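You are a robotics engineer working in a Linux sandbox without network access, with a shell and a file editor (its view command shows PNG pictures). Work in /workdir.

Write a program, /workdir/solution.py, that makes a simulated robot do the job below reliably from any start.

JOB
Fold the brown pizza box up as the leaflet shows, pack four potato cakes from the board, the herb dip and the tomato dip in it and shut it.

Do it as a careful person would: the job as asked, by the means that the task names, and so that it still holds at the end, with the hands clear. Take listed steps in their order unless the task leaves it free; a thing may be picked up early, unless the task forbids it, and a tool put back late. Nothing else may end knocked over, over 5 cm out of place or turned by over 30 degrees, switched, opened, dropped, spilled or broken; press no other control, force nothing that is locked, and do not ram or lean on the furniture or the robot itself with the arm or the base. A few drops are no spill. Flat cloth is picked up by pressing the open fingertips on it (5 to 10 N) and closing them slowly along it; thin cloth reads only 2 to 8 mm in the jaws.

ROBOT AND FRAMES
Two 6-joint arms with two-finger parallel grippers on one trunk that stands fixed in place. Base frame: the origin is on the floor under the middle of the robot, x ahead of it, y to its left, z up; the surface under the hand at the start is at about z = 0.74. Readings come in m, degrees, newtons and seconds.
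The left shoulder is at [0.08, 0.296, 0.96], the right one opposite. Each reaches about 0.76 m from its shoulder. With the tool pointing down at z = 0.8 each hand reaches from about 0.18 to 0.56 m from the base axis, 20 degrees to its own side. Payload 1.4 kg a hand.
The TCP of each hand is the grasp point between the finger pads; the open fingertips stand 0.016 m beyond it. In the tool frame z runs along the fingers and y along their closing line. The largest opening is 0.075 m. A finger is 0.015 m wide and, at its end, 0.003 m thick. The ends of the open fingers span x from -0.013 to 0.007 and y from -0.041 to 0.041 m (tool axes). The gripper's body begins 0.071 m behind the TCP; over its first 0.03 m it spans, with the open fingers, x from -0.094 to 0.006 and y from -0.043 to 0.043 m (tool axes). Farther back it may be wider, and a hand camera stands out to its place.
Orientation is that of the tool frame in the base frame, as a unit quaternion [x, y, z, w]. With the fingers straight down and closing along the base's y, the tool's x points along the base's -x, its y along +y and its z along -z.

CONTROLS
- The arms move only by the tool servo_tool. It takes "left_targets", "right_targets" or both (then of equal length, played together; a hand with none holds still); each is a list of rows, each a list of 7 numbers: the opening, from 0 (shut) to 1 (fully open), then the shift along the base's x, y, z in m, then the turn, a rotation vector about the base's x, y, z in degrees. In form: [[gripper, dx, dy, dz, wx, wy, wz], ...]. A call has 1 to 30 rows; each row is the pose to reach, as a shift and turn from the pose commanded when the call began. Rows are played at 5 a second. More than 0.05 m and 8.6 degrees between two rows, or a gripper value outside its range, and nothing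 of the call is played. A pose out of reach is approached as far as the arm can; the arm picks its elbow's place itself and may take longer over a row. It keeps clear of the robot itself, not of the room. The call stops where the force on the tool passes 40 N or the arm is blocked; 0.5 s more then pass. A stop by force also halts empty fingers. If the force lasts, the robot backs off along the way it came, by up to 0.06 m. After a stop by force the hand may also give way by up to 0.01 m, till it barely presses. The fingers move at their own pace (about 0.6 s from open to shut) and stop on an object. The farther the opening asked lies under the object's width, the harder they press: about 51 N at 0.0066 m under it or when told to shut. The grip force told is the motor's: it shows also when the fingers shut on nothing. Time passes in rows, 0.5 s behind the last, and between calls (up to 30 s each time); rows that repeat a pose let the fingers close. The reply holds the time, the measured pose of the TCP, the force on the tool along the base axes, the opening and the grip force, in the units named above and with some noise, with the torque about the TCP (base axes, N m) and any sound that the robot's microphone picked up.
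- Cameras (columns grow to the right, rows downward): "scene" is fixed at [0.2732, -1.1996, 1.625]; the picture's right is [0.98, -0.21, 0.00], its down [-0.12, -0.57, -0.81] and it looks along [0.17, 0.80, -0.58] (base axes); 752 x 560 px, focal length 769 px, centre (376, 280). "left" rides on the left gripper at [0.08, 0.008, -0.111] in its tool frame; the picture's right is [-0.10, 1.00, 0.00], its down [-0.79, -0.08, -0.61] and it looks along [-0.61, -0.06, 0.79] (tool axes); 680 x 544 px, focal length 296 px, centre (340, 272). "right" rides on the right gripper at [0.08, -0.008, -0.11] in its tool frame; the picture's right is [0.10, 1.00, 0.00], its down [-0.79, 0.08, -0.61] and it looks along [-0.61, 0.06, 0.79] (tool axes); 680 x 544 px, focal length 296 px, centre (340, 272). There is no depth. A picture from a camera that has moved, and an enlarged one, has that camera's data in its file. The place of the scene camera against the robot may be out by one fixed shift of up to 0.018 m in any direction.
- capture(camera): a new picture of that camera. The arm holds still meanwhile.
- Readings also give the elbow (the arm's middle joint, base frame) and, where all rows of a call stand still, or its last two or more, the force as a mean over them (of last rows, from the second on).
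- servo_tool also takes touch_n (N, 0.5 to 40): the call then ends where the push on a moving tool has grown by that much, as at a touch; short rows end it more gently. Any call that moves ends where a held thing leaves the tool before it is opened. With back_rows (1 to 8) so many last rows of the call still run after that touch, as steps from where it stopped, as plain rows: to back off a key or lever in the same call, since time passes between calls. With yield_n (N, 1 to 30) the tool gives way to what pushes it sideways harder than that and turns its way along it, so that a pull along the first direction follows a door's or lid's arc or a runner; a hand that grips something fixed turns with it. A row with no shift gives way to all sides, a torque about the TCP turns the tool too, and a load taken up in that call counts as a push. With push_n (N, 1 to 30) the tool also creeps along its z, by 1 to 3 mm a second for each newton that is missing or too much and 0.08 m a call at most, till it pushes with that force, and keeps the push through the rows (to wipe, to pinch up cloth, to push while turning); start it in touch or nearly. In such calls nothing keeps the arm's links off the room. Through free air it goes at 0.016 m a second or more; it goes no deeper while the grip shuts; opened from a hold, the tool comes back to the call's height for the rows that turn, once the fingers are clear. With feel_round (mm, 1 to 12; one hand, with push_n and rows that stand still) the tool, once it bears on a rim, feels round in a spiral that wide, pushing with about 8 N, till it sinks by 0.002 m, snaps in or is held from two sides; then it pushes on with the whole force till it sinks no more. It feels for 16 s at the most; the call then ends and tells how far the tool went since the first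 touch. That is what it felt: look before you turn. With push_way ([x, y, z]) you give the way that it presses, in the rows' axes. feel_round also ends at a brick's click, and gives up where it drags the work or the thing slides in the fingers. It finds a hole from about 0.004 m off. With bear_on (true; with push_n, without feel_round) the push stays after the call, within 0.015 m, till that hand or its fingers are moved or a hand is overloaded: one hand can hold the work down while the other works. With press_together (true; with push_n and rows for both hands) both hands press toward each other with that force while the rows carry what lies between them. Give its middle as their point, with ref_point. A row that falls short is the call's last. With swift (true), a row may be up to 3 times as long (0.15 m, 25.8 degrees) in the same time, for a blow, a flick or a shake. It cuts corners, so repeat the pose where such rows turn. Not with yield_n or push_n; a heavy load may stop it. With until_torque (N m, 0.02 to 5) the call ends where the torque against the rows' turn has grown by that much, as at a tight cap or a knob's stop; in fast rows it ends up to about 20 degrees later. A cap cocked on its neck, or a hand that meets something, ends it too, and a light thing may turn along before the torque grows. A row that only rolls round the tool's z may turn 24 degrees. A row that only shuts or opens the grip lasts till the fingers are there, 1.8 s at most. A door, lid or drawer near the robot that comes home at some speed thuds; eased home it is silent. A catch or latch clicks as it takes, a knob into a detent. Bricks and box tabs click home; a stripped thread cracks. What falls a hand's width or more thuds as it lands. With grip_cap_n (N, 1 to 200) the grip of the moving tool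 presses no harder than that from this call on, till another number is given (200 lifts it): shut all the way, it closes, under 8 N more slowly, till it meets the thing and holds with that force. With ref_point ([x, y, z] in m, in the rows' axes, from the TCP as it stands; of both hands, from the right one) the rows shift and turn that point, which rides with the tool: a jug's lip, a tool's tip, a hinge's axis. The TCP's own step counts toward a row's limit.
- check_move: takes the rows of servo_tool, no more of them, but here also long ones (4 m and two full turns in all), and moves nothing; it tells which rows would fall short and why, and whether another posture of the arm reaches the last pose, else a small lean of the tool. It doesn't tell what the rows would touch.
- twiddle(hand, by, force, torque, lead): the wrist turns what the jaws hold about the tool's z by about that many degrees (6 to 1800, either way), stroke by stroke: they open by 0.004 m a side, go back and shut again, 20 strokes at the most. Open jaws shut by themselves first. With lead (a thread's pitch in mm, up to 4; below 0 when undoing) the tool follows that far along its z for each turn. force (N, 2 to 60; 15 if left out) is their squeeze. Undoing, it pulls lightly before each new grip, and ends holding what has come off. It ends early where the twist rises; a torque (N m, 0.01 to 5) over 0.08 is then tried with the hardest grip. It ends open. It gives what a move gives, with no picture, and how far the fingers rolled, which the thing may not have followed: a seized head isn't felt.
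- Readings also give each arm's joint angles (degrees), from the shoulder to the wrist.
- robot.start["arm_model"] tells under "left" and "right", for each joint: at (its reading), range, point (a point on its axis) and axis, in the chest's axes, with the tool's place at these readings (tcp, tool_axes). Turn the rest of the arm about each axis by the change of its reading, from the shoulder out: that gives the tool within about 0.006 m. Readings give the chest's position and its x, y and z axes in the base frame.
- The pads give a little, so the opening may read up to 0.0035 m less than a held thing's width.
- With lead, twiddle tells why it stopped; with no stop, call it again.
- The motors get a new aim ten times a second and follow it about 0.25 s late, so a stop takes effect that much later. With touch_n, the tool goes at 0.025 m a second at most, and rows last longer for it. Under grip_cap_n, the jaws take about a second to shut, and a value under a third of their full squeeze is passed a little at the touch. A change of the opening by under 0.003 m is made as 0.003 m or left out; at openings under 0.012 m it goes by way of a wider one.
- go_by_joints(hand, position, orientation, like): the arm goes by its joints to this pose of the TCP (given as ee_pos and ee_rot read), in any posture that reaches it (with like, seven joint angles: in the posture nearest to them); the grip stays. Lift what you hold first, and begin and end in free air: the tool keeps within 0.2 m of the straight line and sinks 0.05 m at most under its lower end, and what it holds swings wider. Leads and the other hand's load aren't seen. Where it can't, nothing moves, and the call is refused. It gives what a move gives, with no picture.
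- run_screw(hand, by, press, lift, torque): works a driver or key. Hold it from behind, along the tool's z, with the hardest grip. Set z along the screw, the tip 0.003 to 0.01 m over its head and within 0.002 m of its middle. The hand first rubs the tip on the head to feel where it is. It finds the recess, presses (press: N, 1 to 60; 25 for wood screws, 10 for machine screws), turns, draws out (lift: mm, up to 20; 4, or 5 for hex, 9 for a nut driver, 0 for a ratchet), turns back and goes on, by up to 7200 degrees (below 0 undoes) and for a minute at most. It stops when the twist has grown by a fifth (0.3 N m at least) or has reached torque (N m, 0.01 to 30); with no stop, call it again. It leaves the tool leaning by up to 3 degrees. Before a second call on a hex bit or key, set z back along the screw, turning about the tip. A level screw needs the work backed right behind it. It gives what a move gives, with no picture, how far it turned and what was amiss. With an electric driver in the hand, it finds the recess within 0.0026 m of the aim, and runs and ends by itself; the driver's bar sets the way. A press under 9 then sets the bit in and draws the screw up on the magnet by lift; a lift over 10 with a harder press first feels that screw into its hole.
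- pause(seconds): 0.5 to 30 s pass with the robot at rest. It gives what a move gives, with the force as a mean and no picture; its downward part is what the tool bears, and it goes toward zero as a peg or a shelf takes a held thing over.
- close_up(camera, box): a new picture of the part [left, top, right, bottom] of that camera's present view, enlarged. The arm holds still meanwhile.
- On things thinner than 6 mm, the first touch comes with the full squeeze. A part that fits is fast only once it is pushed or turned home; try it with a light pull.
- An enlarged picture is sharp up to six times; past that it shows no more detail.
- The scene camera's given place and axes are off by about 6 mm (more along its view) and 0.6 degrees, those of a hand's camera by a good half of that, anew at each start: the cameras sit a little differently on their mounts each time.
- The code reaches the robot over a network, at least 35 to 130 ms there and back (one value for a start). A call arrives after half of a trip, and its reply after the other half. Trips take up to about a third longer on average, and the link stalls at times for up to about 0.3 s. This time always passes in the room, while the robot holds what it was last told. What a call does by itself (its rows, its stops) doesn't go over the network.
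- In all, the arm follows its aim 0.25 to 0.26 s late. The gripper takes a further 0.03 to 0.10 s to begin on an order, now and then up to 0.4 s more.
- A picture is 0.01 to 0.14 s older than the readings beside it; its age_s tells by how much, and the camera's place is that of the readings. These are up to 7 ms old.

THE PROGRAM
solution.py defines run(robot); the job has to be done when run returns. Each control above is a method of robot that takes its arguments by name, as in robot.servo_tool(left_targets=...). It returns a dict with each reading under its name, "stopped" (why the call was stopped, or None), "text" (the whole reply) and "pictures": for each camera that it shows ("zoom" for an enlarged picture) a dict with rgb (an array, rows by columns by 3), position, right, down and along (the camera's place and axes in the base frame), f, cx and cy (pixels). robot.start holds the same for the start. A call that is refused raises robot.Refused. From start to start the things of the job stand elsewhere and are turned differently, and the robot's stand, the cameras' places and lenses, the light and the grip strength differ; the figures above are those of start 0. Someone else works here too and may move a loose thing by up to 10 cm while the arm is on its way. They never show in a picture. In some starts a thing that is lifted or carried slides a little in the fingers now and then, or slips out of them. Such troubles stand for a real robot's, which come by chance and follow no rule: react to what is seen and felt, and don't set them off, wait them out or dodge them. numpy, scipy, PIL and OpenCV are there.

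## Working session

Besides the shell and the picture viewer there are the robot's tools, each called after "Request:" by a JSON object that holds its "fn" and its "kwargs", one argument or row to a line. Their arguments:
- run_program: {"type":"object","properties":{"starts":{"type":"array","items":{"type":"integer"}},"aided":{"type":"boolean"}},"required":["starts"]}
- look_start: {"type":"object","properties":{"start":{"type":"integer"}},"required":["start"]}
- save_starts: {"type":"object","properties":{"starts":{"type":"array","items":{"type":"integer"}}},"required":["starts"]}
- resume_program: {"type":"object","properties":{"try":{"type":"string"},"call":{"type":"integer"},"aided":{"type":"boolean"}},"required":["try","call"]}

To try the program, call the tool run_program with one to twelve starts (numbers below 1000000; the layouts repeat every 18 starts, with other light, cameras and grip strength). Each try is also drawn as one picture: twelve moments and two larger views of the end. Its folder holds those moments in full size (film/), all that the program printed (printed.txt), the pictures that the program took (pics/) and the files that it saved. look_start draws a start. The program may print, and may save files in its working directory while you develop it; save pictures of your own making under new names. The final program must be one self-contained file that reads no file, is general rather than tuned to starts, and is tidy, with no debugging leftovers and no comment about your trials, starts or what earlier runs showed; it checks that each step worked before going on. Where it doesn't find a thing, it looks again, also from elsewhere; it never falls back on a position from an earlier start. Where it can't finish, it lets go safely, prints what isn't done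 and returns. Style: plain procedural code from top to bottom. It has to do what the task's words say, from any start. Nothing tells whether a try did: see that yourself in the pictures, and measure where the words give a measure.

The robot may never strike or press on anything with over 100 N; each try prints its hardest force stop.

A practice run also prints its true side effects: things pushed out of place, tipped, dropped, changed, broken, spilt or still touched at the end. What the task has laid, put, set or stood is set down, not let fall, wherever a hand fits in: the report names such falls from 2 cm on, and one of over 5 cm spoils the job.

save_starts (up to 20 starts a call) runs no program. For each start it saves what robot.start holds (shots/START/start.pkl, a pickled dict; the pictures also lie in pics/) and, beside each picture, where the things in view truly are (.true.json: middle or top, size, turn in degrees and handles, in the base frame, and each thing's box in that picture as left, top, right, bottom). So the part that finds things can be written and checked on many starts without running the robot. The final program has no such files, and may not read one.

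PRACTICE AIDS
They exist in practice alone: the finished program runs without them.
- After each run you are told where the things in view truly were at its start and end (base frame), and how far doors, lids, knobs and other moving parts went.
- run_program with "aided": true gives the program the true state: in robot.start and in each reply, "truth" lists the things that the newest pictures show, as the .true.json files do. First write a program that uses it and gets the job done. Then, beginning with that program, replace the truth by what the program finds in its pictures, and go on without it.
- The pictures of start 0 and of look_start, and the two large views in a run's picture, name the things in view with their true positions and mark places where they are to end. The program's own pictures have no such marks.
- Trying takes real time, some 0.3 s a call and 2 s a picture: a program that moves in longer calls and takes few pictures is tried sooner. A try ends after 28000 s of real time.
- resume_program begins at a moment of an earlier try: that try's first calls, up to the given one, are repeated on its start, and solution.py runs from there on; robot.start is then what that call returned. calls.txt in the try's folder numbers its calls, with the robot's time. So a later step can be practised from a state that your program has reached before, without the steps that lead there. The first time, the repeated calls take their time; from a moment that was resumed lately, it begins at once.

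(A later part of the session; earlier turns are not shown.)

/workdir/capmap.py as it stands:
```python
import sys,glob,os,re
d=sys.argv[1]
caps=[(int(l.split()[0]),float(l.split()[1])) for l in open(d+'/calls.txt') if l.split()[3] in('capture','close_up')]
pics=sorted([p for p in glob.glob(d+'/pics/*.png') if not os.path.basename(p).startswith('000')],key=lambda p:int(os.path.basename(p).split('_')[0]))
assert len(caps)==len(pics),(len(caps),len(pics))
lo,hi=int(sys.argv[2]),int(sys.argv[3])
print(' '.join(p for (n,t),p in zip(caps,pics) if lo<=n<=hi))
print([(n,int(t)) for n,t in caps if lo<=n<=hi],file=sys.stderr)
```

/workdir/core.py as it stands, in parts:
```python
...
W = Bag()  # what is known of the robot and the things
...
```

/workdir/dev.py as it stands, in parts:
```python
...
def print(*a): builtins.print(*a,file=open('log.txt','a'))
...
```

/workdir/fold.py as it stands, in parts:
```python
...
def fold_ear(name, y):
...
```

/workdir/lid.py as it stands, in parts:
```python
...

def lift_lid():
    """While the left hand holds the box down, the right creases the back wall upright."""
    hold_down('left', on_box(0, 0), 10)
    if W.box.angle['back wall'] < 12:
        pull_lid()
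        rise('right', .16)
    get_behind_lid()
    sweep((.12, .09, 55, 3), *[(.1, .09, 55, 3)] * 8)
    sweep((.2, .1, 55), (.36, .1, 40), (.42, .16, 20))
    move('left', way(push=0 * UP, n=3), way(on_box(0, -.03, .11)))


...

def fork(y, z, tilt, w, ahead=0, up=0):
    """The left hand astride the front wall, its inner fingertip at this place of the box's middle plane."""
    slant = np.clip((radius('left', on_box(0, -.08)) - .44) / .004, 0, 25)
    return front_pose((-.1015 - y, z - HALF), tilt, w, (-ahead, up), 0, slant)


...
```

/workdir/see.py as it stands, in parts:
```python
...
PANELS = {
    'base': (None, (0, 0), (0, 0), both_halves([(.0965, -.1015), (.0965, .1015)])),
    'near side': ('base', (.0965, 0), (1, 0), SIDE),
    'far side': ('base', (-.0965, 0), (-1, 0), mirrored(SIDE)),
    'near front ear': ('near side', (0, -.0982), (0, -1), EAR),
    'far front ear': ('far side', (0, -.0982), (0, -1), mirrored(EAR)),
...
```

```bash
cd /workdir && sed -n 1,36p solution.py && sed -n 1366,1628p solution.py
```

```text
"""Fold the pizza box, pack four potato cakes and the two dips in it, and shut it.

The box is modelled as hinged panels, and that model is fitted to the hand cameras' pictures after every fold.
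The arms are soft, so each planned row is commanded with allowances for friction, sag and the push that is wanted.
"""
import re
from contextlib import suppress
from types import SimpleNamespace as Bag

import cv2
import numpy as np
from scipy.ndimage import map_coordinates
from scipy.optimize import least_squares
from scipy.spatial.transform import Rotation as Rot

HANDS = ('left', 'right')
UP = np.array([0, 0, 1.])
USED = [0, 1, 3, 4, 5, 6]  # of the seven joint readings, the third never changes
FRICTION = np.array([.35, 1.2, .9, .75, .75, .75])  # degrees by which a joint trails its command
STIFFNESS = np.radians([80, 80, 80, 10, 10, 10])  # N m a degree
SAG = np.array([0, 0, 0, 5.7, 6.9, 0])  # degrees a metre of the hand's lever, between command and reading
DROOP = np.array([0, 0, 0, 4.3, 3.1, 3.1])  # the same, between reading and link
TABLE = .74
W = Bag()  # what is known of the robot and the things


class Failed(Exception):
    """The job cannot be finished."""


class Hitch(Failed):
    """A move was refused or cut short; the step may be tried again."""


# ---------------------------------------------------------------- geometry



def packing_place():
    """Where the box is clear of the board and of the table's edge, with all of its floor in the left hand's reach."""
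    for x in np.arange(.39, .325, -.01):
        aside = [(f.at[1], max(0, abs(f.at[0] - x) - .1)) for f in W.food if not is_inside(f.at)]
        y = min([-.085] + [food - .103 - np.sqrt(.068 ** 2 - gap ** 2) for food, gap in aside if gap < .068])
        if radius('left', np.array([x + .032, y - .056, 0])) < .585 or x < W.edge + .06:
            break
    return x, y


def in_box(point):
    return W.box.B.T @ (point - W.box.c)


def is_inside(point):
    return abs(in_box(point)[:2]).max() < .095


def wall_gap(point):
    x, y, _ = in_box(point)
    return abs(max(abs(x), -y) - .1)


def food_in(view, least_steep=.6):
    return [f for floor in (BOARD, FLOOR) for f in find_food(view, floor, least_steep) if is_inside(f.at) == (floor == FLOOR)]


def slot_of(item):
    """The place that the item has been set down in; one that has only fallen there does not count."""
    return next((slot for slot in W.filled if np.linalg.norm(in_box(item.at)[:2] - slot) < .016), None)


def take_stock():
    """Look for the food in the box and round it, from more places as long as some is missing."""
    found, put_in = [], [Bag(kind=f.kind, at=f.at, worth=0) for f in W.food if is_inside(f.at)]
    stations = [(on_box(0, -.09), -90), (on_box(.1, -.02), 0), ((.3, .16), 0), ((.46, .26), -90), ((.42, .3), 0),
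                ((.45, .03), 0), ((.25, .3), -90), ((.3, .05), 45), ((.45, .15), 45)]
    for k, (spot, facing) in enumerate(stations):
        found += food_in(look_down('left', np.r_[spot[:2], TABLE], rot(UP, facing)[:, 0]))
        W.food = [f for kind, count in ORDERED.items() for f in [f for f in merge_food(found + put_in) if f.kind == kind][:count]]
        if k and sum(f.worth > 0 for f in W.food) == len(SLOTS):
            break
    if len(W.food) < len(SLOTS):
        raise Failed('some of the food is not found')


def slant_for(point):
    """How far the left hand has to lean outward to reach the point with its elbow still well bent; a stretched arm is unsteady."""
    return np.clip((radius('left', point) - .464 + .14 * (point[2] - TABLE)) / .0042, 12, 46)


def over(point, height, bearing, slant, **more):
    """The left hand above the point, pointing towards the bearing with its camera side down."""
    point = point + UP * height
    return way(point, posture(bearing, max(slant, slant_for(point)), bearing), **more)


def holds(item):
    return W.arm['left'].g == HANDLING[item.kind].jaws / .075 and gripping('left') and width('left') < .056


def ways_in(item):
    """How clear of the box and its neighbours the open fingers get round the item, and from which bearing; the clearest first."""
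    def gap(bearing):
        goal, (ahead, across, _) = over(item.at, .007, bearing, 0), rot(UP, bearing).T
        if room('left', goal.at, goal.R) < 1:
            return -1
        fingers = [item.at + side * across * .039 for side in (-1, 1)]
        at_rim = [p - ahead * .05 * np.tan(np.radians(slant_for(item.at))) for p in fingers]
        walls = [wall_gap(p) * (1 if is_inside(p) == is_inside(item.at) else -1) - .02 for p in fingers + at_rim]
        return min(.014, *walls, *(np.linalg.norm((f.at - p)[:2]) - .025 for f in W.food if f is not item for p in fingers))

    bearings = [*heading(item.at - W.arm['left'].foot) + np.array([0, 15, -15, 30, -30, 45, -45, 60, -60, 75, -75]), heading(W.box.B[:, 1])]
    return sorted(((gap(bearing), bearing) for bearing in bearings), key=lambda option: -option[0])


def free_bearing(item, slant):
    """The clearest bearing for taking the item at which the arm keeps off the robot's body, with room to spare."""
    for gap, bearing in ways_in(item):
        goal = over(item.at - unit(item.at * [1, 1, 0]) * .015, 0, bearing, slant)
        if gap > -1 and room('left', goal.at, goal.R) > 1 and allowed('left', travel_rows('left', goal.at, goal.R, 1)):
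            return bearing
    raise Hitch(f'the {item.kind} cannot be reached')


def lower_round(item, bearing, slant):
    """Lower the open fingers beside the item's middle, aiming off against the arm's miss; a grip on its edge would crush it."""
    aim = item.at
    move('left', over(aim, .04, bearing, slant))
    for height, within in ((.025, 0), (.007, .004), (.007, .004), (.007, .005), (.007, .007)):
        move('left', over(aim, height, bearing, slant, step=.009), way(n=2))
        miss = fingertip('left') - item.at - UP * height
        if abs(miss[2]) < within and np.linalg.norm(miss[:2]) < within + .003:
            return
        aim = aim - .6 * miss
    raise Hitch(f'the fingers do not get round the {item.kind}')


def pick(item, bearing, slant):
    """Look at the item from above and from close by, and take it gently. In the box the front wall may hide it from there."""
    inside, ahead, handling = is_inside(item.at), rot(UP, bearing)[:, 0], HANDLING[item.kind]
    for height, within, doubt in [(.1, .016, 1)] if inside else [(.1, .04, 0), (.04, .016, np.interp(slant, (20, 32), (0, 1)))]:
        goal = over(item.at, height, bearing, slant, g=.87 if inside else 1)
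        if height > .05:
            travel('left', goal.at, goal.R, goal.g)
        else:
            move('left', goal, way(n=2))
        view = develop(take_view('left'))
        seen_here = [f for f in food_in(view, .3) if f.kind == item.kind and np.linalg.norm((f.at - item.at)[:2]) < within]
        if seen_here:
            item.at = seen_here[0].at - doubt * ahead * ((seen_here[0].at - item.at) @ ahead)  # a flat view misjudges distance
        elif not inside:
            raise Hitch(f'the {item.kind} is not where it was')
    if not inside and cv2.pointPolygonTest(W.board, item.at[:2].tolist(), True) < -.035:
        item.at[2] = FLOOR
    lower_round(item, bearing, slant)
    move('left', way(g=handling.jaws / .075, n=9), grip_cap_n=handling.squeeze)
    if not holds(item):
        raise Hitch(f'the {item.kind} is not in the fingers')


def low_way(item, point, bearing):
    """The way for the held item to this point: low, so that a slip does it no harm, and higher only where it crosses a wall."""
    a = W.arm['left']
    start, facing, slant = a.p + a.R @ tip(), heading(a.R[:, 2]), np.degrees(np.arccos(-a.R[2, 2]))
    count = int(max(np.linalg.norm((point - start)[:2]) / .024, abs(wrap(bearing - facing)) / 6)) + 2
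    stops = zip(np.linspace(np.r_[start[:2], TABLE], np.r_[point[:2], TABLE], count), np.linspace(facing, facing + wrap(bearing - facing), count))
    heights = HANDLING[item.kind].hop, .053
    return [over(p, np.interp(wall_gap(p), (.045, .06), heights), b, slant, step=.04 if k else .016, turn=8) for k, (p, b) in enumerate(stops)]


def bring(item, *ways):
    move('left', *ways, holding=True)
    if not holds(item):
        raise Hitch(f'the {item.kind} has slipped from the fingers')


def set_down(item, point, bearing, slant, beyond=0):
    """Bring the held item in so far beyond the point, lower it a little short of it, slide it there and let it go."""
    entry, short = (point + rot(UP, bearing)[:, 0] * d for d in (beyond, -.007))
    bring(item, *low_way(item, entry, bearing), over(entry, .044, bearing, slant, step=.012), over(short, .04, bearing, slant, step=.01))
    bring(item, over(short, .024, bearing, slant, step=.012))
    move('left', over(short, .013, bearing, slant, step=.012), way(n=1), holding=True)
    move('left', over(point, .008, bearing, slant, n=3), way(n=2), holding=True)
    move('left', way(g=(width('left') + .011) / .075, n=4), over(point, .1, bearing, slant, step=.018), way(g=1, n=3))


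def transfer(item, slot):
    target, place_bearing = on_box(*slot, FLOOR - TABLE), heading(W.box.B[:, 1]) + 18
    pick_slant = max(slant_for(item.at), 0 if is_inside(item.at) else slant_for(target))
    pick_bearing = free_bearing(item, pick_slant)
    tipping, beyond = (16, .014) if slot in SLOTS[-2:] else (8, 0)  # the front row has to get past the front wall's rim
    pick(item, pick_bearing, pick_slant)
    try:
        set_down(item, target, place_bearing, max(slant_for(target), pick_slant - tipping), beyond)
    except Hitch:
        if holds(item):
            set_down(item, item.at, pick_bearing, pick_slant)
        raise
    item.at = target
    W.filled.add(slot)
    view = develop(take_view('left'))
    found = fit_box([view], W.box, (), .008, 0)
    if found.share < .55 or np.linalg.norm(found.box.c - W.box.c) > .015:
        raise Hitch('the box has been moved')
    placed = [f for f in food_in(view) if f.kind == item.kind and slot_of(f) == slot]
    if not placed:
        raise Hitch(f'the {item.kind} is not in its place')
    item.at = placed[0].at


def pack():
    fresh, hitches = False, 0
    for attempt in range(20):
        if not fresh:
            observe(0, ['lid'], 'left')
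            take_stock()
            if np.linalg.norm(W.box.c[:2] - W.packing_place) > .02 or abs(wrap(W.box.yaw - 181)) > 6:
                place_box(*np.minimum(W.packing_place, packing_place()), .1, .008)
                park('right')
                take_stock()
        loose = [f for f in W.food if slot_of(f) is None]
        if not loose and not fresh:
            return
        if loose:
            slot = next(s for s in SLOTS if s not in map(slot_of, W.food))
            loose.sort(key=lambda f: -1 if is_inside(f.at) else radius('left', f.at) - 30 * ways_in(f)[0][0])
        fresh = bool(loose) and try_to(transfer, loose[0 if is_inside(loose[0].at) else hitches // 2 % len(loose)], slot)
        hitches = 0 if fresh else hitches + 1
    raise Failed('the food cannot be packed')


# ---------------------------------------------------------------- the job

def clear_of_food(y, distance):
    """This y for the box's middle, or one that keeps it so far from all the food."""
    return min([y] + [f.at[1] - distance for f in W.food])


def fold_sides():
    """Stand the sides up. The inner wall is given a slight lift first, for the fingers to get under it later."""
    y = clear_of_food(-.28, .305)
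    raise_flap('inner wall', y, 22, 18)
    for name in ('near side', 'far side'):
        raise_flap(name, y, 80.5, 74)


def fold_ears():
    for name in ('far front ear', 'far back ear', 'near front ear', 'near back ear'):
        fold_ear(name, clear_of_food(-.28, .305))


def fold_front():
    x = max(.39, W.edge + .06)
    raise_front(x, clear_of_food(-.28, .305))
    latch_front(x, clear_of_food(-.2, .22))


def fold_lid():
    """Turn the wings and the flap in while the table still backs the lid, then raise the back wall."""
    y = clear_of_food(-.09, .178)
    for name, goal, least in (('near wing', 89, 85), ('far wing', 89, 85), ('flap', 44, 40)):
        raise_flap(name, y, goal, least)
    raise_lid(*W.packing_place)


def look_round():
    survey()
    take_stock()
    W.board = cv2.convexHull(np.float32([f.at[:2] for f in W.food]))
    W.packing_place = packing_place()


STEPS = {'finding the box and the food': look_round, 'folding the sides up': fold_sides, 'folding the ears in': fold_ears,
         'folding the front wall': fold_front, 'folding the lid': fold_lid, 'packing': pack, 'shutting the box': shut_lid}


def carry_out(step):
    """Give a step three tries, looking at the box anew in between."""
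    for attempt in range(3):
        if try_to(step):
            return
        if step is not look_round:
            try_to(observe, -.1, (), 'left')
    raise Failed('the arms are hindered')


def run(robot):
    set_up(robot)
    to_do = list(STEPS)
    try:
        while to_do:
            carry_out(STEPS[to_do[0]])
            to_do.pop(0)
        print('The box is folded, packed and shut.')
    except (Failed, robot.Refused) as reason:
        print(f'Not done: {", ".join(to_do)} ({reason}).')
    with suppress(robot.Refused):
        let_go()
        for h in HANDS:
            try_to(park, h)
```

```bash
cd /workdir && cat e30.py && cat mk.sh && cat final.sh && ls runs/162_start152 && cat runs/162_start152/printed.txt | tail -20 && sed -n 700,772p solution.py
```

```text
def run(robot):
    restore(robot,BLOB[0]);W.reply=robot.start;W.latched=False;LOUD[0]=1
    for h in HANDS:
        adopt(h);a=W.arm[h];a.sent=read_pose(h);a.lost=True;a.g=0
    W.box=new_box(.39,-.2,181,{**W.box.angle,**dict.fromkeys(NAMES[1:7],86),**dict(zip(FRONT,(50,25,70)))})
    observe(-.1,FRONT)
    print('FIRST');latch_front(.39,-.2);say('clicks',W.clicks,angles())
    print('SECOND: already latched');W.clicks=0;W.latched=False
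    latch_front(.39,-.2);say('clicks',W.clicks,angles())
#!/bin/bash
# mk.sh driver.py [state.pkl ...]
cat core.py see.py look.py fold.py front.py lid.py pack.py main.py dev.py "$1" > solution.py
shift
if [ -n "$1" ]; then python -c "
import zlib,base64,sys;print('BLOB=%r'%[base64.b64encode(zlib.compress(open(f,'rb').read())).decode() for f in sys.argv[1:]])" "$@" >> solution.py; fi
cat >> solution.py <<'Y'
_run=run
def run(robot):
    try: _run(Spy(robot))
    except Failed as e: say('FAILED',e)
Y
python -c "import ast;ast.parse(open('solution.py').read())"
#!/bin/bash
cat core.py see.py look.py fold.py front.py lid.py pack.py main.py | grep -v '#DEV' > solution.py
python - <<'P'
import ast,builtins,collections
src=open('solution.py').read();t=ast.parse(src)
top=set()
for n in t.body:
    if isinstance(n,(ast.FunctionDef,ast.ClassDef)): top.add(n.name)
    elif isinstance(n,ast.Assign): top|={x.id for g in n.targets for x in ast.walk(g) if isinstance(x,ast.Name)}
    elif isinstance(n,(ast.Import,ast.ImportFrom)): top|={(a.asname or a.name) for a in n.names}
loads=collections.Counter(x.id for x in ast.walk(t) if isinstance(x,ast.Name) and isinstance(x.ctx,ast.Load))
print('unused top:',[n for n in top if not loads[n] and n!='run'])
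for f in t.body:
    if isinstance(f,ast.FunctionDef):
        st={x.id for x in ast.walk(f) if isinstance(x,ast.Name) and isinstance(x.ctx,ast.Store)}|{x.arg for x in ast.walk(f) if isinstance(x,ast.arg)}|{x.name for x in ast.walk(f) if isinstance(x,(ast.FunctionDef,ast.ExceptHandler)) and x is not f and x.name}
        ld={x.id for x in ast.walk(f) if isinstance(x,ast.Name) and isinstance(x.ctx,ast.Load)}
        if st-ld-{'_','attempt'}: print(f.name,'unused',st-ld-{'_','attempt'})
        if ld-st-top-set(dir(builtins)): print(f.name,'UNDEFINED',ld-st-top-set(dir(builtins)))
        sh={n for n in st&top}
        if sh: print(f.name,'shadows',sh)
print(len(src.splitlines()),'lines, longest',max(map(len,src.splitlines())))
P
python - <<'P'
import ast,collections
t=ast.parse(open('solution.py').read())
c=collections.Counter([n.name for n in t.body if isinstance(n,(ast.FunctionDef,ast.ClassDef))]+[x.id for n in t.body if isinstance(n,ast.Assign) for g in n.targets for x in ast.walk(g) if isinstance(x,ast.Name) and isinstance(x.ctx,ast.Store)])
print('DUPLICATES',[k for k,v in c.items() if v>1])
P
calls.txt
film
film.png
pics
printed.txt
solution.py
Hitch in press_anew: the inner wall is caught
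Hitch in lift_stroke: stopped in row 13 (right hand): the force on the tool passed its limit at 40 N (the readings are from after the stop); the commanded pose is now the measured one
Not done: folding the lid, packing, shutting the box (the back wall does not stay up).
    offset = (point - W.arm[h].foot)[:2]
    return posture(heading(offset), np.clip((np.linalg.norm(offset) - easy) / .0035, 0, 38), heading(offset) + roll)


def rise(h, height):
    """Lift the hand till both fingertips are this far above the table, leaning it outward if the wrist needs that."""
    a = W.arm[h]
    lowest = min((a.p + a.R @ tip(a.g, finger))[2] for finger in (-1, 1))
    if lowest < TABLE + height - .005:
        goal = a.p + a.R @ tip() + UP * (TABLE + height - lowest)
        turns = (rot(np.cross(goal - a.foot, UP), outward) @ a.R for outward in range(0, 60, 4))
        move(h, way(goal, next((R for R in turns if room(h, goal, R) > 1), a.R), push=0 * UP))


def park(h):
    if np.linalg.norm(W.arm[h].p - PARKED[h]) > .05:
        rise(h, .1)
        travel(h, PARKED[h], posture(0, 0, -50 if h == 'right' else 0), 0)


def look_down(h, spot, facing, height=.13):
    """A view from about above this point, the camera facing that way."""
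    foot = W.arm[h].foot * [1, 1, 0]
    offset = (spot + facing * .08 - foot) * [1, 1, 0]
    point = foot + unit(offset) * np.clip(np.linalg.norm(offset), .22, .52) + UP * (TABLE + height)
    rise(h, .08)
    travel(h, point, upright(h, point, np.clip(wrap(heading(facing) - heading(offset)), -108, 108), .42), 0)
    return develop(take_view(h))


def observe(y=0, worked=(), h='right', far=False, other_shapes=()):
    """Look at the box from two sides, about this far along it, and update its pose and the worked creases' angles."""
    expected = W.box
    looks = (.04, 9, .13, False), (.15, 39, .15, False), (.15, 39, .13, False), (.06, 15, .18, True), (.15, 39, .14, False)
    for distance, turn, height, lost in looks[far:]:
        if lost:
            for hand in HANDS:
                park(hand)
            W.box = search([develop(take_view('scene'))], expected, .25, np.arange(-150, 151, 5))
        way_on = 1 if y > .1 or h == 'left' else -1
        stations = [(on_box(0, y - .12 * way_on), W.box.B[:, 1] * way_on), (on_box(.09, y), -W.box.B[:, 0])]
        stations.sort(key=lambda station: station[1] @ W.arm[h].R[:, 0])
        views = [look_down(h, *station, height) for station in stations]
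        found = max((fit_box(views, reshaped(W.box, shape), worked, distance, turn) for shape in ({}, *other_shapes)), key=lambda f: f.merit)
        W.box = reshaped(found.box, {**W.box.angle, **found.angles})
        if found.sure:
            return
    raise Failed('the box is not seen in the shape it should have')


def survey():
    """Look at the flat blank from all round: this calibrates the arms and finds the blank and the table's edge."""
    for attempt in range(3):
        views = []
        for h in HANDS:
            park(h)
        before = take_view('scene')
        for h in HANDS:
            for x, y, z, *turn in SURVEY[h]:
                travel(h, np.array([x, y, z]), posture(*turn), 0)
                views.append(take_view(h))
            park(h)
        after = take_view('scene')
        W.gain = {camera: table_colour([v for v in views + [after] if v.camera == camera]) for camera in (*HANDS, 'scene')}
        rough = search([develop(v) for v in views], new_box(.47, -.2, 180), .2, np.arange(-75, 76, 5))
        first, last = (search([develop(v)], rough, .14, np.arange(-30, 31, 2)) for v in (before, after))
        undisturbed = np.linalg.norm(first.c - last.c) < .009 and abs(first.yaw - last.yaw) < 3
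        W.box = calibrate(views, rough) if undisturbed else None
        if W.box:
            W.edge = table_edge(views)
            return
    raise Failed('the flat box is not found')
```

```bash
cd /workdir && cat dev.py | head -80; grep -n "" runs/162_start152/calls.txt | sed -n '1115,1130p'; grep -h "Hitch" runs/162_*/printed.txt runs/15[0-9]_*/printed.txt runs/16[01]_*/printed.txt | sort | uniq -c | sort -rn | head -30
```

```text
np.set_printoptions(precision=3,suppress=True,linewidth=200)
import pickle,os,builtins
def print(*a): builtins.print(*a,file=open('log.txt','a'))
def say(*a): builtins.print(*a);print(*a)
TR={};HIDE=[];LOUD=[0];GAUGE=[np.eye(3),np.zeros(3)];NV=[0]
def trace():
    r=W.reply;note(r)
    extra=[l for l in r['text'].split('\n') if not any(k in l.split(':')[0] for k in('clock','_ee_','_force','mean force','_torque','_width','_joint angles','_elbow','joints allow','chest','stops so far'))]
    if extra: print(f"{r['clock']:.0f} EXTRA",[e[:160] for e in extra])
def note(r):
    for t in r.get('truth') or []: TR[t['name'].replace('brown pizza box ','')]=t
    W.last_truth=r.get('truth') or []
def sq(a): return ','.join(map(str,a))
def short(n): return ''.join(w[0] for w in n.split())
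TN=lambda n:{'flap':'lid flap'}.get(n,n.replace('near','right').replace('far','left'))
def tbox():
    b=TR.get('brown pizza box')
    if not b: return W.box.c,W.box.B
    return GAUGE[0]@[*b['centre'][:2],.74]+GAUGE[1],GAUGE[0]@rot(UP,b['yaw'])
def gauge():
    GAUGE[:]=np.eye(3),np.zeros(3);c,B=tbox();Q=W.box.B@B.T;GAUGE[:]=Q,W.box.c-Q@c
def angles():
    b=TR.get('brown pizza box')
    if not b: return ''
    return (f"TILT{b['tilt']:.0f} " if b['tilt']>1 else '')+' '.join(f"{short(t['name'][16:])}={t['now']:.0f}" for t in sorted(W.last_truth,key=lambda t:t['name']) if abs(t.get('now',0))>2.5 and not any(k in t['name'] for k in HIDE))
def seen(f,worked):
    c,B=tbox();NV[0]=W.robot.n;save()
    print(f"{W.reply['clock']:.0f} see{NV[0]} @{sq((f.box.c[:2]*1000).round().astype(int))},{f.box.yaw:.0f} d{sq(((f.box.c-c)[:2]*1000).round().astype(int))},{heading(B.T@f.box.B[:,0]):.1f} {len(f.hits)}/{len(f.tried)}",*[f"{short(n)}={f.box.angle[n]:.0f}" for n in worked],'|',angles())
    ims=[]
    pickle.dump(([dict(camera=v.camera,rgb=cv2.imencode('.png',v.rgb)[1],free=np.packbits(v.free>.5),p=v.p,R=v.R,f=v.f,centre=v.centre) for v in f.views],f.box,W.gain,c,B,W.last_truth),open(f'vw{NV[0]}.pkl','wb'))
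    for v in f.views:
        im=v.rgb.copy()
        for P in panel_corners(f.box):
            if ((P-v.p)@v.R[:,2]).min()>.02: cv2.polylines(im,[np.round((project(v,(P[::2]+P[1::2])/2)-.5)*16).astype(np.int32)],True,(0,0,255),1,cv2.LINE_AA,4)
        ims.append(im)
    cv2.imwrite(f'see{NV[0]}.jpg',np.hstack(ims)[...,::-1])
def zoom(P,size):
    if not hasattr(W,'scene0'): W.scene0=W.robot.capture(camera='scene')['pictures']['scene']
    p=W.scene0;d=np.asarray(P)-p['position'];z=d@p['along'];u,v=p['cx']+p['f']*(d@p['right'])/z,p['cy']+p['f']*(d@p['down'])/z
    w=size/2*p['f']/z;hh=w*560/752;u=np.clip(u,w,752-w);v=np.clip(v,hh,560-hh)
    note(W.robot.close_up(camera='scene',box=[int(u-w),int(v-hh),int(u+w),int(v+hh)]))
def rp(t,h,level=1):
    if level>LOUD[0]: return
    g=width(h)/.075;p,R=true_pose(h);c,B=tbox();f=lambda v:sq((B.T@(p+R@v-c)*1000).round(0).astype(int))
    print(f"{W.reply['clock']:.0f}   {t} {h[0]}",f(tip(g,-1)),f(tip(g,1)),'z',sq((B.T@R[:,2]*100).round(0).astype(int)),f"w{width(h)*1000:.0f} g{W.reply[h+'_finger_force']:.0f}",'F',sq((B.T@force(h)).round(0).astype(int)),'b',sq((B.T@(c-W.box.c)*1000)[:2].round().astype(int)),angles())
class Spy:
    def __init__(s,r): s.r=r;s.n=0;s.start=r.start;s.Refused=r.Refused
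    def __getattr__(s,k):
        def f(**a):
            s.n+=1;r=getattr(s.r,k)(**a)
            if k=='capture': note(r)
            if k!='servo_tool' and 'heard' in r['text']: print('HEARD in',k,s.n,r['text'][r['text'].index('heard'):][:40])
            return r
        return f
def save():
    d={k:v for k,v in vars(W).items() if k not in('robot','scene0')};d['reply']={k:v for k,v in W.reply.items() if k not in('pictures','arm_model')}
    pickle.dump((d,GAUGE,TR,NV,W.robot.n),open(f'st{W.robot.n}.pkl','wb'))
def mark(name):
    save();print('MARK',name,W.robot.n,round(W.reply['clock']));builtins.print(name.split()[-1],W.robot.n,end='; ')
def restore(robot,blob):
    import base64,zlib
    d,g,tr,nv,n=pickle.loads(zlib.decompress(base64.b64decode(blob)));vars(W).update(d);GAUGE[:]=g;TR.update(tr);NV[:]=nv
    for a in W.arm.values(): a.lost=getattr(a,'lost',True)
    W.latched=d.get('latched',W.box.angle['front wall']>82);W.filled=d.get('filled',set());W.clicks=0;W.robot=robot;robot.n=n;W.reply=d.get('reply',robot.start)
def food_seen(view,item,near):
    c,B=tbox();T=[t for t in W.last_truth if 'cake' in t['name'] or 'dip' in t['name']]
    P=[GAUGE[0]@[*t['centre'][:2],.74]+GAUGE[1] for t in T]
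    f=near[0] if near else item
    e=sq(((f.at-min(P,key=lambda p:np.linalg.norm(p-f.at)))[:2]*1000).round().astype(int)) if P else ''
    if LOUD[0] or not near: print('  food',W.robot.n,item.kind,'box',sq((in_box(f.at)[:2]*1000).round().astype(int)),'err',e,'worth %.2f'%f.worth if near else 'NONE')
    im=view.rgb.copy();im[view.free<.5]//=2
    for g in food_in(view,.4): cv2.circle(im,tuple(project(view,g.at+UP*.02).round().astype(int)),4,(0,0,255),-1)
    cv2.imwrite(f'food{W.robot.n}.jpg',im[...,::-1])
    pickle.dump((dict(camera=view.camera,rgb=cv2.imencode('.png',view.rgb)[1],free=np.packbits(view.free>.5),p=view.p,R=view.R,f=view.f,centre=view.centre),W.box,W.gain),open(f'fv{W.robot.n}.pkl','wb'))
def blob_miss(robot,blob):
    import base64,zlib
    d=pickle.loads(zlib.decompress(base64.b64decode(blob)))[0];r=d['reply']
    if 'left_ee_pos' in robot.start: return sum(np.linalg.norm(np.subtract(r[h+'_ee_pos'],robot.start[h+'_ee_pos'])) for h in HANDS)
    return min(np.linalg.norm(r[h+'_ee_pos']+Rot.from_quat(r[h+'_ee_rot']).as_matrix()@d['arm'][h].camera_p-p['position'])+abs(p['f']-0)*0 for h,p in robot.start['pictures'].items() if h in HANDS)
def begin(robot):
1115:1115 1560.3 s servo_tool
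1116:1116 1560.4 s check_move
1117:1117 1562.3 s servo_tool
1118:1118 1562.4 s check_move
1119:1119 1564.4 s servo_tool
1120:1120 1564.5 s capture
1121:1121 1564.6 s check_move
1122:1122 1568.5 s servo_tool
1123:1123 1568.6 s capture
1124:1124 1569.5 s go_by_joints
1125:1125 1569.6 s check_move
1126:1126 1574.2 s servo_tool
1127:1127 1574.2 s check_move
1128:1128 1577.0 s servo_tool
1129:1129 1577.1 s check_move
1130:1130 1581.6 s servo_tool
      5 Hitch in close_lid: the front wall is not between the fingers
      4 Hitch in transfer: the cake is not where it was
      4 Hitch in lift_stroke: stopped in row 12 (right hand): the force on the tool passed its limit at 40 N (the readings are from after the stop); the commanded pose is now the measured one
      3 Hitch in lift_stroke: stopped in row 17 (right hand): the force on the tool passed its limit at 40 N (the readings are from after the stop); the commanded pose is now the measured one
      3 Hitch in lift_stroke: stopped in row 14 (right hand): the force on the tool passed its limit at 40 N (the readings are from after the stop); the commanded pose is now the measured one
      2 Hitch in roll_front: stopped in row 2 (right hand): the force on the tool passed its limit at 40 N (the readings are from after the stop); the commanded pose is now the measured one
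      2 Hitch in lift_stroke: stopped in row 13 (right hand): the force on the tool passed its limit at 40 N (the readings are from after the stop); the commanded pose is now the measured one
      1 Hitch in turn_over: stopped in row 5 (right hand): the force on the tool passed its limit at 40 N (the readings are from after the stop); the commanded pose is now the measured one
      1 Hitch in press_anew: the inner wall is caught
      1 Hitch in lift_stroke: stopped in row 20 (right hand): the arm was blocked (hand on something outside); the commanded pose is now the measured one
      1 Hitch in lift_stroke: stopped in row 2 (right hand): the force on the tool passed its limit at 40 N (the readings are from after the stop); the commanded pose is now the measured one
      1 Hitch in lift_stroke: stopped in row 18 (right hand): the force on the tool passed its limit at 40 N (the readings are from after the stop); the commanded pose is now the measured one
      1 Hitch in lift_stroke: stopped in row 16 (right hand): the force on the tool passed its limit at 40 N (the readings are from after the stop); the commanded pose is now the measured one
      1 Hitch in lift_stroke: stopped in row 1 (right hand): the force on the tool passed its limit at 40 N (the readings are from after the stop); the commanded pose is now the measured one
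      1 Hitch in close_lid: stopped in row 6 (right hand): the force on the tool passed its limit at 45 N (the readings are from after the stop); the commanded pose is now the measured one
      1 Hitch in close_lid: stopped in row 6 (right hand): the force on the tool passed its limit at 43 N (the readings are from after the stop); the commanded pose is now the measured one
```

```bash
cd /workdir && grep -h "see.* l=" runs/1[3-5][0-9]_start*/log.txt 2>/dev/null | awk '{print}' | cut -c1-200 | grep -v "fw=9" | tail -40; ls runs | tail -30
```

```text
1808 see1268 @389,-87,180 d0,-1,0.1 280/343 l=-2 bw=33 | 
1855 see1305 @389,-86,180 d0,0,0.2 300/347 l=-2 bw=33 | 
1921 see1359 @389,-86,180 d0,0,0.2 264/326 l=-0 bw=32 | 
1962 see1395 @389,-86,180 d0,0,0.2 258/323 l=-1 bw=32 | 
2008 see1432 @388,-86,180 d-1,0,0.1 313/352 l=-1 bw=32 | 
1539 see1065 @386,-88,180 d-1,-1,-0.4 316/384 l=-3 bw=34 | 
1584 see1102 @386,-87,180 d-1,0,-0.3 319/376 l=-1 bw=32 | 
1656 see1078 @389,-94,181 d0,1,-0.2 315/378 bw=31 l=1 | 
1711 see1121 @388,-96,181 d0,1,-0.1 280/367 bw=31 l=1 | 
1784 see1176 @387,-98,181 d-1,1,-0.2 261/370 bw=30 l=1 | 
1835 see1212 @391,-111,178 d0,1,0.2 257/359 bw=29 nfe=85 l=-1 | 
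1886 see1249 @391,-110,178 d0,1,0.1 241/335 l=1 bw=27 | 
1980 see1316 @390,-111,178 d0,1,-0.0 264/359 bw=28 l=-1 | 
2046 see1365 @391,-112,178 d0,1,-0.3 246/334 bw=28 l=-1 | 
2092 see1396 @392,-110,178 d0,2,-0.2 238/321 bw=27 l=0 | 
2118 see1412 @392,-111,178 d0,2,-0.2 237/319 bw=28 l=-1 | 
2143 see1428 @392,-111,178 d0,2,-0.2 235/318 l=0 bw=27 | 
2169 see1444 @392,-110,178 d1,2,-0.2 237/321 bw=28 l=-0 | 
2195 see1460 @392,-111,178 d0,2,-0.2 233/324 l=-1 bw=28 | 
2221 see1476 @392,-111,178 d0,2,-0.2 238/319 bw=28 l=-0 | 
2248 see1492 @392,-111,178 d0,2,-0.2 249/332 bw=27 l=-0 | 
2274 see1508 @392,-111,178 d0,2,-0.2 243/326 l=-0 bw=27 | 
1620 see1133 @391,-83,181 d0,1,0.0 349/396 bw=32 l=-0 | fw=89 ls=89 lf=49 rs=90
1630 see1141 @391,-84,181 d0,0,0.0 355/402 bw=32 l=-1 | 
1663 see1170 @391,-84,181 d1,0,0.1 331/392 l=-1 bw=33 | 
1706 see1207 @390,-84,181 d-1,0,-0.1 336/380 bw=32 l=-1 | 
1770 see1259 @391,-83,181 d0,1,0.1 303/363 bw=30 l=1 | 
1840 see1314 @391,-84,181 d0,0,-0.0 289/354 bw=31 l=-1 | 
1910 see1366 @392,-83,181 d1,0,0.8 314/367 l=-1 bw=31 | 
1999 see1433 @392,-83,181 d1,0,0.7 316/365 bw=31 l=-0 | 
2068 see1488 @392,-82,181 d1,1,0.8 300/357 bw=30 l=0 | 
2113 see1521 @392,-83,181 d0,0,0.8 305/362 bw=31 l=-0 | 
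1756 see1188 @386,-88,181 d-2,-2,1.0 355/407 l=-1 bw=32 | 
1802 see1225 @386,-88,181 d-1,-3,1.0 338/381 l=1 bw=30 | 
1865 see1277 @387,-88,181 d-1,-3,0.9 288/356 l=0 bw=30 | 
1929 see1329 @387,-87,181 d-2,-2,1.1 329/372 l=0 bw=29 | 
1993 see1382 @391,-85,180 d-1,-2,0.6 353/392 l=-0 bw=28 | 
2060 see1437 @392,-86,180 d-1,-1,0.4 301/358 l=-1 bw=28 | 
1589 see1070 @383,-88,180 d-2,-1,0.5 366/411 l=-2 bw=32 | 
1643 see1116 @383,-89,180 d-2,0,0.5 331/402 fs=89 bw=32 l=-2 | 
157_start126
157_start127
158_start130
158_start131
158_start132
158_start133
158_start134
158_start135
158_start137
158_start138
158_start139
158_start140
158_start141
158_start142
159_start135
160_start141
161_start141
162_start143
162_start144
162_start145
162_start146
162_start147
162_start148
162_start149
162_start150
162_start151
162_start152
162_start153
162_start154
163_start152
```

View /workdir/runs/162_start152/film.png

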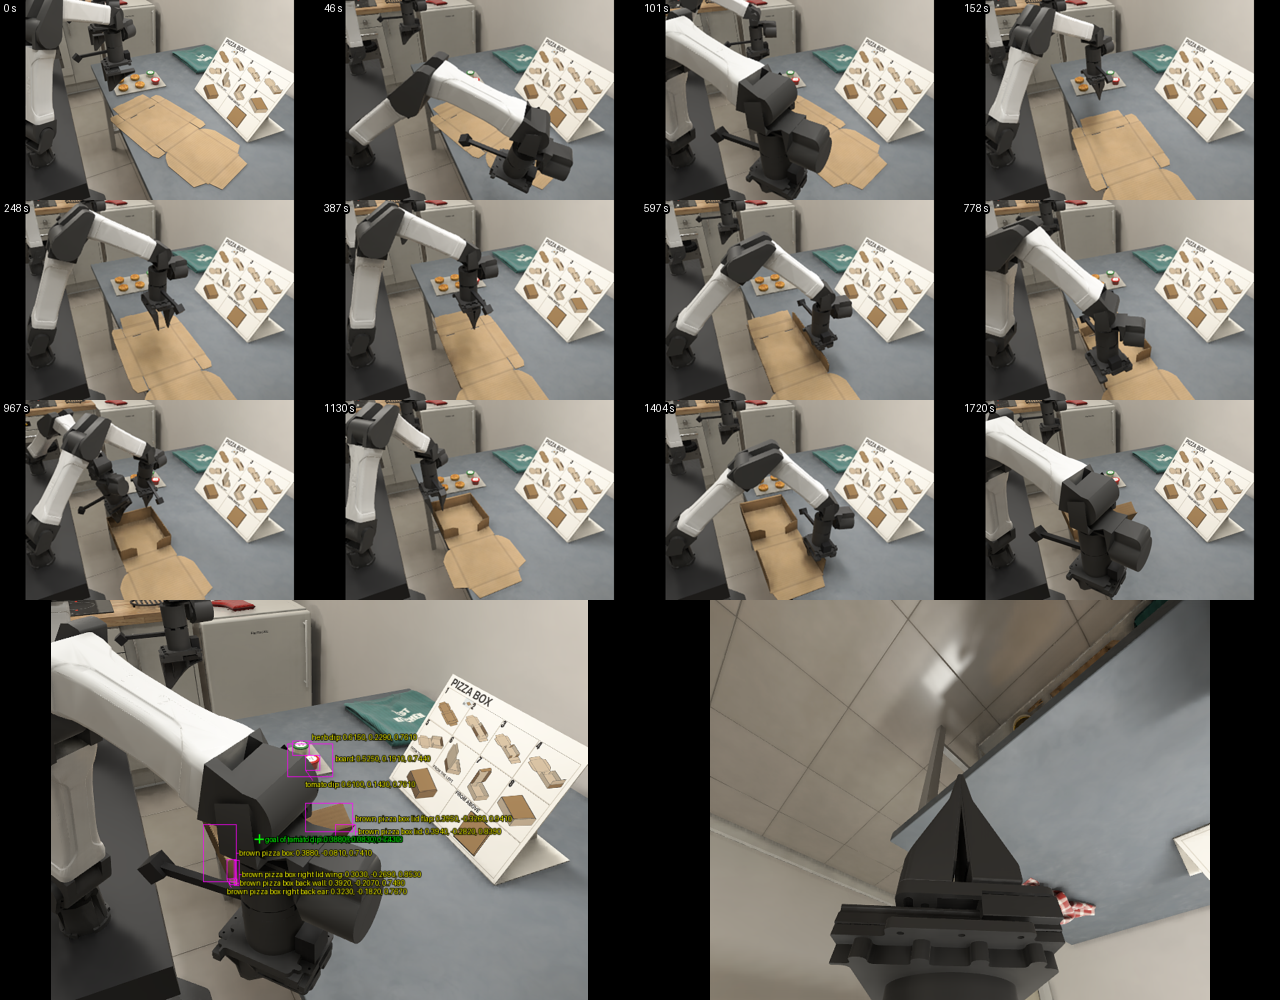

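```bash
cd /workdir && grep -n "PARKED" solution.py | head -3 && sed -n 296,320p solution.py && sed -n 555,595p solution.py && grep -n "def fold_ear\|def raise_lid\|def latch_front\|def fold_front\|def close_lid\|def shut_lid" *.py | grep -v "^solution\|^e[0-9]\|^t[0-9]" && cat e0.py && sed -n 80,100p dev.py
```

```text
679:PARKED = {'left': np.array([.3, .36, .94]), 'right': np.array([.24, -.55, .94])}
715:    if np.linalg.norm(W.arm[h].p - PARKED[h]) > .05:
717:        travel(h, PARKED[h], posture(0, 0, -50 if h == 'right' else 0), 0)
def travel_rows(h, point, R, g=None, ref=None):
    a = W.arm[h]
    goal, miss = solve(h, point, R, ref)
    if miss > .002:
        raise Hitch(f'the {h} hand cannot reach {np.round(point, 3)}')
    start = a.q
    n = int(np.abs(goal - start).max() / 6) + 1
    rows = []
    for k in range(1, n + 1):
        q = start + (goal - start) * k / n
        p, Rk = forward(a.true, q)[:2]
        rows.append(Bag(p=p, R=Rk, q=q, g=a.g if g is None else g, push=np.zeros(3), point=p, miss=0))
    return rows + rows[-1:] * 2


def travel(h, point, R, g=None, ref=None):
    """Go through free air, evenly in all joints."""
    regain(h)
    play(h, travel_rows(h, point, R, g, ref))
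    W.arm[h].lost = abs(read_joints(h) - W.arm[h].q).max() > 1.5
    regain(h)


# ---------------------------------------------------------------- the box as a set of hinged panels

               tried=np.concatenate([e.tried for e in edges]), hits=np.concatenate([e.panel for e in edges])[abs(misses(basis @ u)) < 1.5])


def reshaped(box, angles):
    return new_box(*box.c[:2], box.yaw, {**box.angle, **angles})


def scan_angle(views, box, name):
    """The box with the angle of this crease at which its silhouettes cover the most card; the lid takes the back wall along."""
    shapes = [{'back wall': min(a, 86), 'lid': max(0, a - 86)} for a in range(0, 184, 4)] if name == 'lid' else [{name: a} for a in range(-4, 125, 4)]
    return max((reshaped(box, shape) for shape in shapes),
               key=lambda trial: sum(v.card[silhouette(v, trial) > 0].sum() for v in views) - 2 * abs(trial.angle[name] - box.angle[name]))


def fit_box(views, box, worked, distance, turn):
    """The box near the given state, of which the worked creases' angles are only guessed. If it fits badly, the raised ones are doubted too."""
    def refined(start, loose):
        found = fit(views, start, [.0012, .004], np.r_[.01, .01, 3, [15 if name in loose else 2 for name in NAMES[1:]]], (14, 7, 4, 2.5))
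        found.loose, found.share = loose, len(found.hits) / max(1, len(found.tried))
        found.merit = 2 * len(found.hits) - len(found.tried) - sum(abs(found.box.angle[name] - box.angle[name]) for name in loose) / 20
        return found

    placed = search(views, scan_angle(views, box, 'lid') if 'lid' in worked else box, distance, np.arange(-turn, turn + 1, 3))
    best = refined(placed, [*worked, *['back wall'] * ('lid' in worked)])
    for name in [*worked, *(n for n in NAMES[1:] if n not in worked and box.angle[n] > 8)]:
        if name in worked or .3 < best.share < .77:
            scanned = scan_angle(views, best.box if best.share > .77 else reshaped(placed, {n: best.box.angle[n] for n in best.loose}), name)
            other = max((refined(reshaped(scanned, {name: scanned.angle[name] + d}), [*{*best.loose, name}]) for d in (0, -12, 12)),
                        key=lambda f: f.merit)
            best = other if other.merit > best.merit + 30 * (name not in worked) else best
    best.sure = len(best.hits) > 60 and best.share > .7 and all(sum(best.hits == i) + 4 >= .35 * sum(best.tried == i)
                                                                for i in map(NAMES.index, worked))
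    best.angles = {name: best.box.angle[name] for name in best.loose if best.sure}
    return best


# ---------------------------------------------------------------- the table's edge and the food

FINE_X, FINE_Y = np.arange(.15, .8, .002), np.arange(-.45, .5, .002)


fold.py:274:def fold_ear(name, y):
front.py:176:def latch_front(x, y):
lid.py:62:def raise_lid(x, y):
lid.py:89:def close_lid():
lid.py:118:def shut_lid():
main.py:18:def fold_ears():
main.py:23:def fold_front():
HIDE+=['ear','wall top','inner']
_pk=pack
def pack():
    HIDE.extend(['wall','side','wing','flap'])
    try: _pk()
    finally: del HIDE[-4:]
STEPS['packing']=pack
_pr=press_rim
def press_rim(x):
    t=W.reply['clock']
    _pr(x)
    print('rim%.0fs'%(W.reply['clock']-t))
def begin(robot):
    if 'BLOB' in globals():
        m=[blob_miss(robot,b) for b in BLOB];print('blob',np.argmin(m),np.round(np.array(m)*1000,1));restore(robot,BLOB[np.argmin(m)])
    else: note(robot.start)
    return getattr(W,'done',0)
_set_up=set_up
def set_up(robot):
    if 'BLOB' not in globals(): _set_up(robot)
import inspect
STR={}
def stretched(plans):
    for h,v in plans.items():
        e=min(r.q[2] for r in v)
        if e<42:
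            n=[f.function for f in inspect.stack(0)[2:8] if f.function not in('go','move','travel','reach_over','sweep','play')][0]+h[0]
            if e<STR.get(n,99)-3: STR[n]=e;print('  elbow',n,round(e))
def held():
    I=[x for x in W.last_truth if 'cake' in x['name'] or 'dip' in x['name']]
    if not I: return
    p,R=true_pose('left');tp=p+R@tip();fw=unit(R[:,2]*[1,1,0])
    T=min(I,key=lambda x:np.linalg.norm(GAUGE[0]@x['centre']+GAUGE[1]-tp));P=GAUGE[0]@T['centre']+GAUGE[1]
```

```bash
cd /workdir && python capmap.py runs/162_start152 1100 1260 | head -40; grep -h "see.*" runs/1[2-5][0-9]_start*/log.txt | awk '/ l=[2-9][0-9]/' | cut -c1-170 | tail -22
```

```text
runs/162_start152/pics/1165_right.png runs/162_start152/pics/1168_right.png runs/162_start152/pics/1182_right.png runs/162_start152/pics/1185_right.png runs/162_start152/pics/1215_left.png runs/162_start152/pics/1218_left.png runs/162_start152/pics/1242_left.png runs/162_start152/pics/1245_left.png runs/162_start152/pics/1270_left.png runs/162_start152/pics/1273_left.png
1727 see1232 @395,-83,184 d0,1,-0.0 440/531 bw=86 l=92 | bw=88 fw=90 lf=85
1822 see1261 @338,-127,183 d-1,2,-0.7 470/606 nw=85 bw=87 l=92 | bw=88 fw=90 l=94 lf=86
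1950 see1341 @331,-142,184 d0,2,0.0 449/535 bw=86 l=94 | fw=90 l=94 lf=86
1853 see1301 @399,-80,184 d0,-2,0.3 445/539 bw=83 l=95 | bw=88 fw=90 lf=85
1844 see1289 @398,-78,183 d0,0,-0.4 390/462 l=92 bw=89 | bw=88 fw=90 lf=86
1795 see1283 @398,-80,185 d0,0,-0.1 461/556 bw=83 l=94 | bw=88 fw=90 lf=85
1824 see1237 @397,-81,185 d0,-2,0.3 406/531 l=98 bw=78 | bw=88 fw=90 l=94 lf=85
1678 see1181 @405,-97,186 d-2,-1,0.0 386/475 l=87 bw=90 | bw=87 fw=89 lf=90
1743 see1154 @403,-78,184 d0,-1,-0.4 444/532 l=94 bw=83 | bw=88 fw=90 lf=86
1792 see1276 @406,-76,185 d1,0,1.2 414/502 l=94 bw=84 | bw=88 fw=90 l=92 lf=86
1853 see1263 @334,-150,185 d0,-2,0.4 421/511 bw=83 l=97 | bw=88 fw=90 lf=85
1886 see1269 @400,-101,185 d1,-1,-0.5 417/504 bw=82 l=95 | bw=88 fw=90 ls=90 l=94 lf=85
1828 see1232 @398,-63,183 d-2,-1,0.3 456/574 bw=87 l=93 | fw=90 l=94 lf=86
1844 see1279 @398,-90,184 d-1,-1,-0.1 437/557 bw=82 l=95 | bw=88 fw=90 lf=86
1773 see1222 @344,-133,183 d-3,0,0.1 451/561 l=90 bw=88 f=72 | bw=88 fw=90 l=94 lf=86
1679 see1127 @331,-135,184 d1,0,-0.4 424/514 l=93 bw=84 | bw=88 fw=90 lf=86
1843 see1237 @403,-93,185 d-1,-2,0.0 454/536 l=94 bw=84 | bw=88 fw=90 l=94 lf=86
1845 see1289 @338,-126,182 d0,2,-0.3 421/491 bw=86 l=94 | bw=88 fw=90 l=94 lf=86
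1908 see1339 @398,-68,184 d-4,2,-0.0 445/539 l=94 bw=85 | bw=88 fw=90 lf=86
2026 see1478 @403,-116,183 d0,-1,-0.3 303/331 l=47 bw=59 | bw=53 llw=92 l=52 lf=58 rlw=90
2072 see1513 @405,-104,184 d1,-2,1.0 429/499 l=97 bw=83 | bw=88 fw=90 lf=86
2086 see1379 @331,-141,184 d2,1,-0.4 429/538 bw=79 l=97 | fw=90 l=94 lf=86[(1104, 1540), (1107, 1545), (1120, 1564), (1123, 1568), (1153, 1623), (1156, 1627), (1179, 1665), (1182, 1669), (1207, 1708), (1210, 1712)]
```

```bash
cd /workdir && mkdir -p old/c19a && cp core.py see.py look.py fold.py front.py lid.py pack.py main.py dev.py old/c19a/ && sed -n 270,295p fold.py && sed -n 1,130p lid.py | grep -n "DEV" ; python - <<'P'
import re
s=open('fold.py').read()
s=s.replace("""def fold_ear(name, y):
    side = PANELS[name][0]
    for attempt in range(6):
        if W.box.angle[name] > 70:
            return
""","""def fold_ear(name, y, anew=False):
    side = PANELS[name][0]
    for attempt in range(6):
        if W.box.angle[name] > 70 and (attempt or not anew):
            return
""")
open('fold.py','w').write(s)
s=open('lid.py').read()
print(s[s.index('def lift_lid'):s.index('def fork')])
P
```

```text
    rp('bent', h)  #DEV
    move(h, *[pose(a, roll, push=0 * UP) for a in np.linspace(goal, 90, 11)[1:]], way(g=.3, n=3), way(pose(90, roll).at + UP * .05))


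def fold_ear(name, y):
    side = PANELS[name][0]
    for attempt in range(6):
        if W.box.angle[name] > 70:
            return
        if W.box.angle[side] < 77 and all(W.box.angle[ear] < 30 for ear in NAMES if PANELS[ear][0] == side):
            raise_flap(side, y, 80.5, 74)
        place_box(x_for(name), y)
        try_to(bend_ear, name)
        W.box.angle[name] = 86
        observe(.11 if 'back' in name else -.11, [name])
    raise Failed(f'the {name} does not stay in')
18:    rp('pinch', h)  #DEV
21:    rp('pulled', h)  #DEV
36:    rp('sweep', 'right')  #DEV
81:    rp('pinch', 'left')  #DEV
102:    rp('fork', 'left')  #DEV
105:    rp('steep', 'left')  #DEV
def lift_lid():
    """While the left hand holds the box down, the right creases the back wall upright."""
    hold_down('left', on_box(0, 0), 10)
    if W.box.angle['back wall'] < 12:
        pull_lid()
        rise('right', .16)
    get_behind_lid()
    sweep((.12, .09, 55, 3), *[(.1, .09, 55, 3)] * 8)
    sweep((.2, .1, 55), (.36, .1, 40), (.42, .16, 20))
    move('left', way(push=0 * UP, n=3), way(on_box(0, -.03, .11)))


def raise_lid(x, y):
    for attempt in range(3):
        place_box(x, y, .1, .008)
        try_to(lift_lid)
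        observe(0, ['lid'], 'left')
        if W.box.angle['back wall'] > 20:
            return park('right')
    raise Failed('the back wall does not stay up')
```

```bash
cd /workdir && diff old/c19a/fold.py fold.py; diff old/c19a/lid.py lid.py; cmp solution.py old/final_v3.py && echo "solution is v3"; grep -n "clear_of_food" *.py | grep -v "^solution" | head; cat e29.py
```

```text
274c274
< def fold_ear(name, y):
---
> def fold_ear(name, y, anew=False):
277c277
<         if W.box.angle[name] > 70:
---
>         if W.box.angle[name] > 70 and (attempt or not anew):
solution is v3
main.py:5:def clear_of_food(y, distance):
main.py:12:    y = clear_of_food(-.28, .305)
main.py:20:        fold_ear(name, clear_of_food(-.28, .305))
main.py:25:    raise_front(x, clear_of_food(-.28, .305))
main.py:26:    latch_front(x, clear_of_food(-.2, .22))
main.py:31:    y = clear_of_food(-.09, .178)
def run(robot):
    set_up(robot);begin(robot);look_round();mark('surveyed')
```

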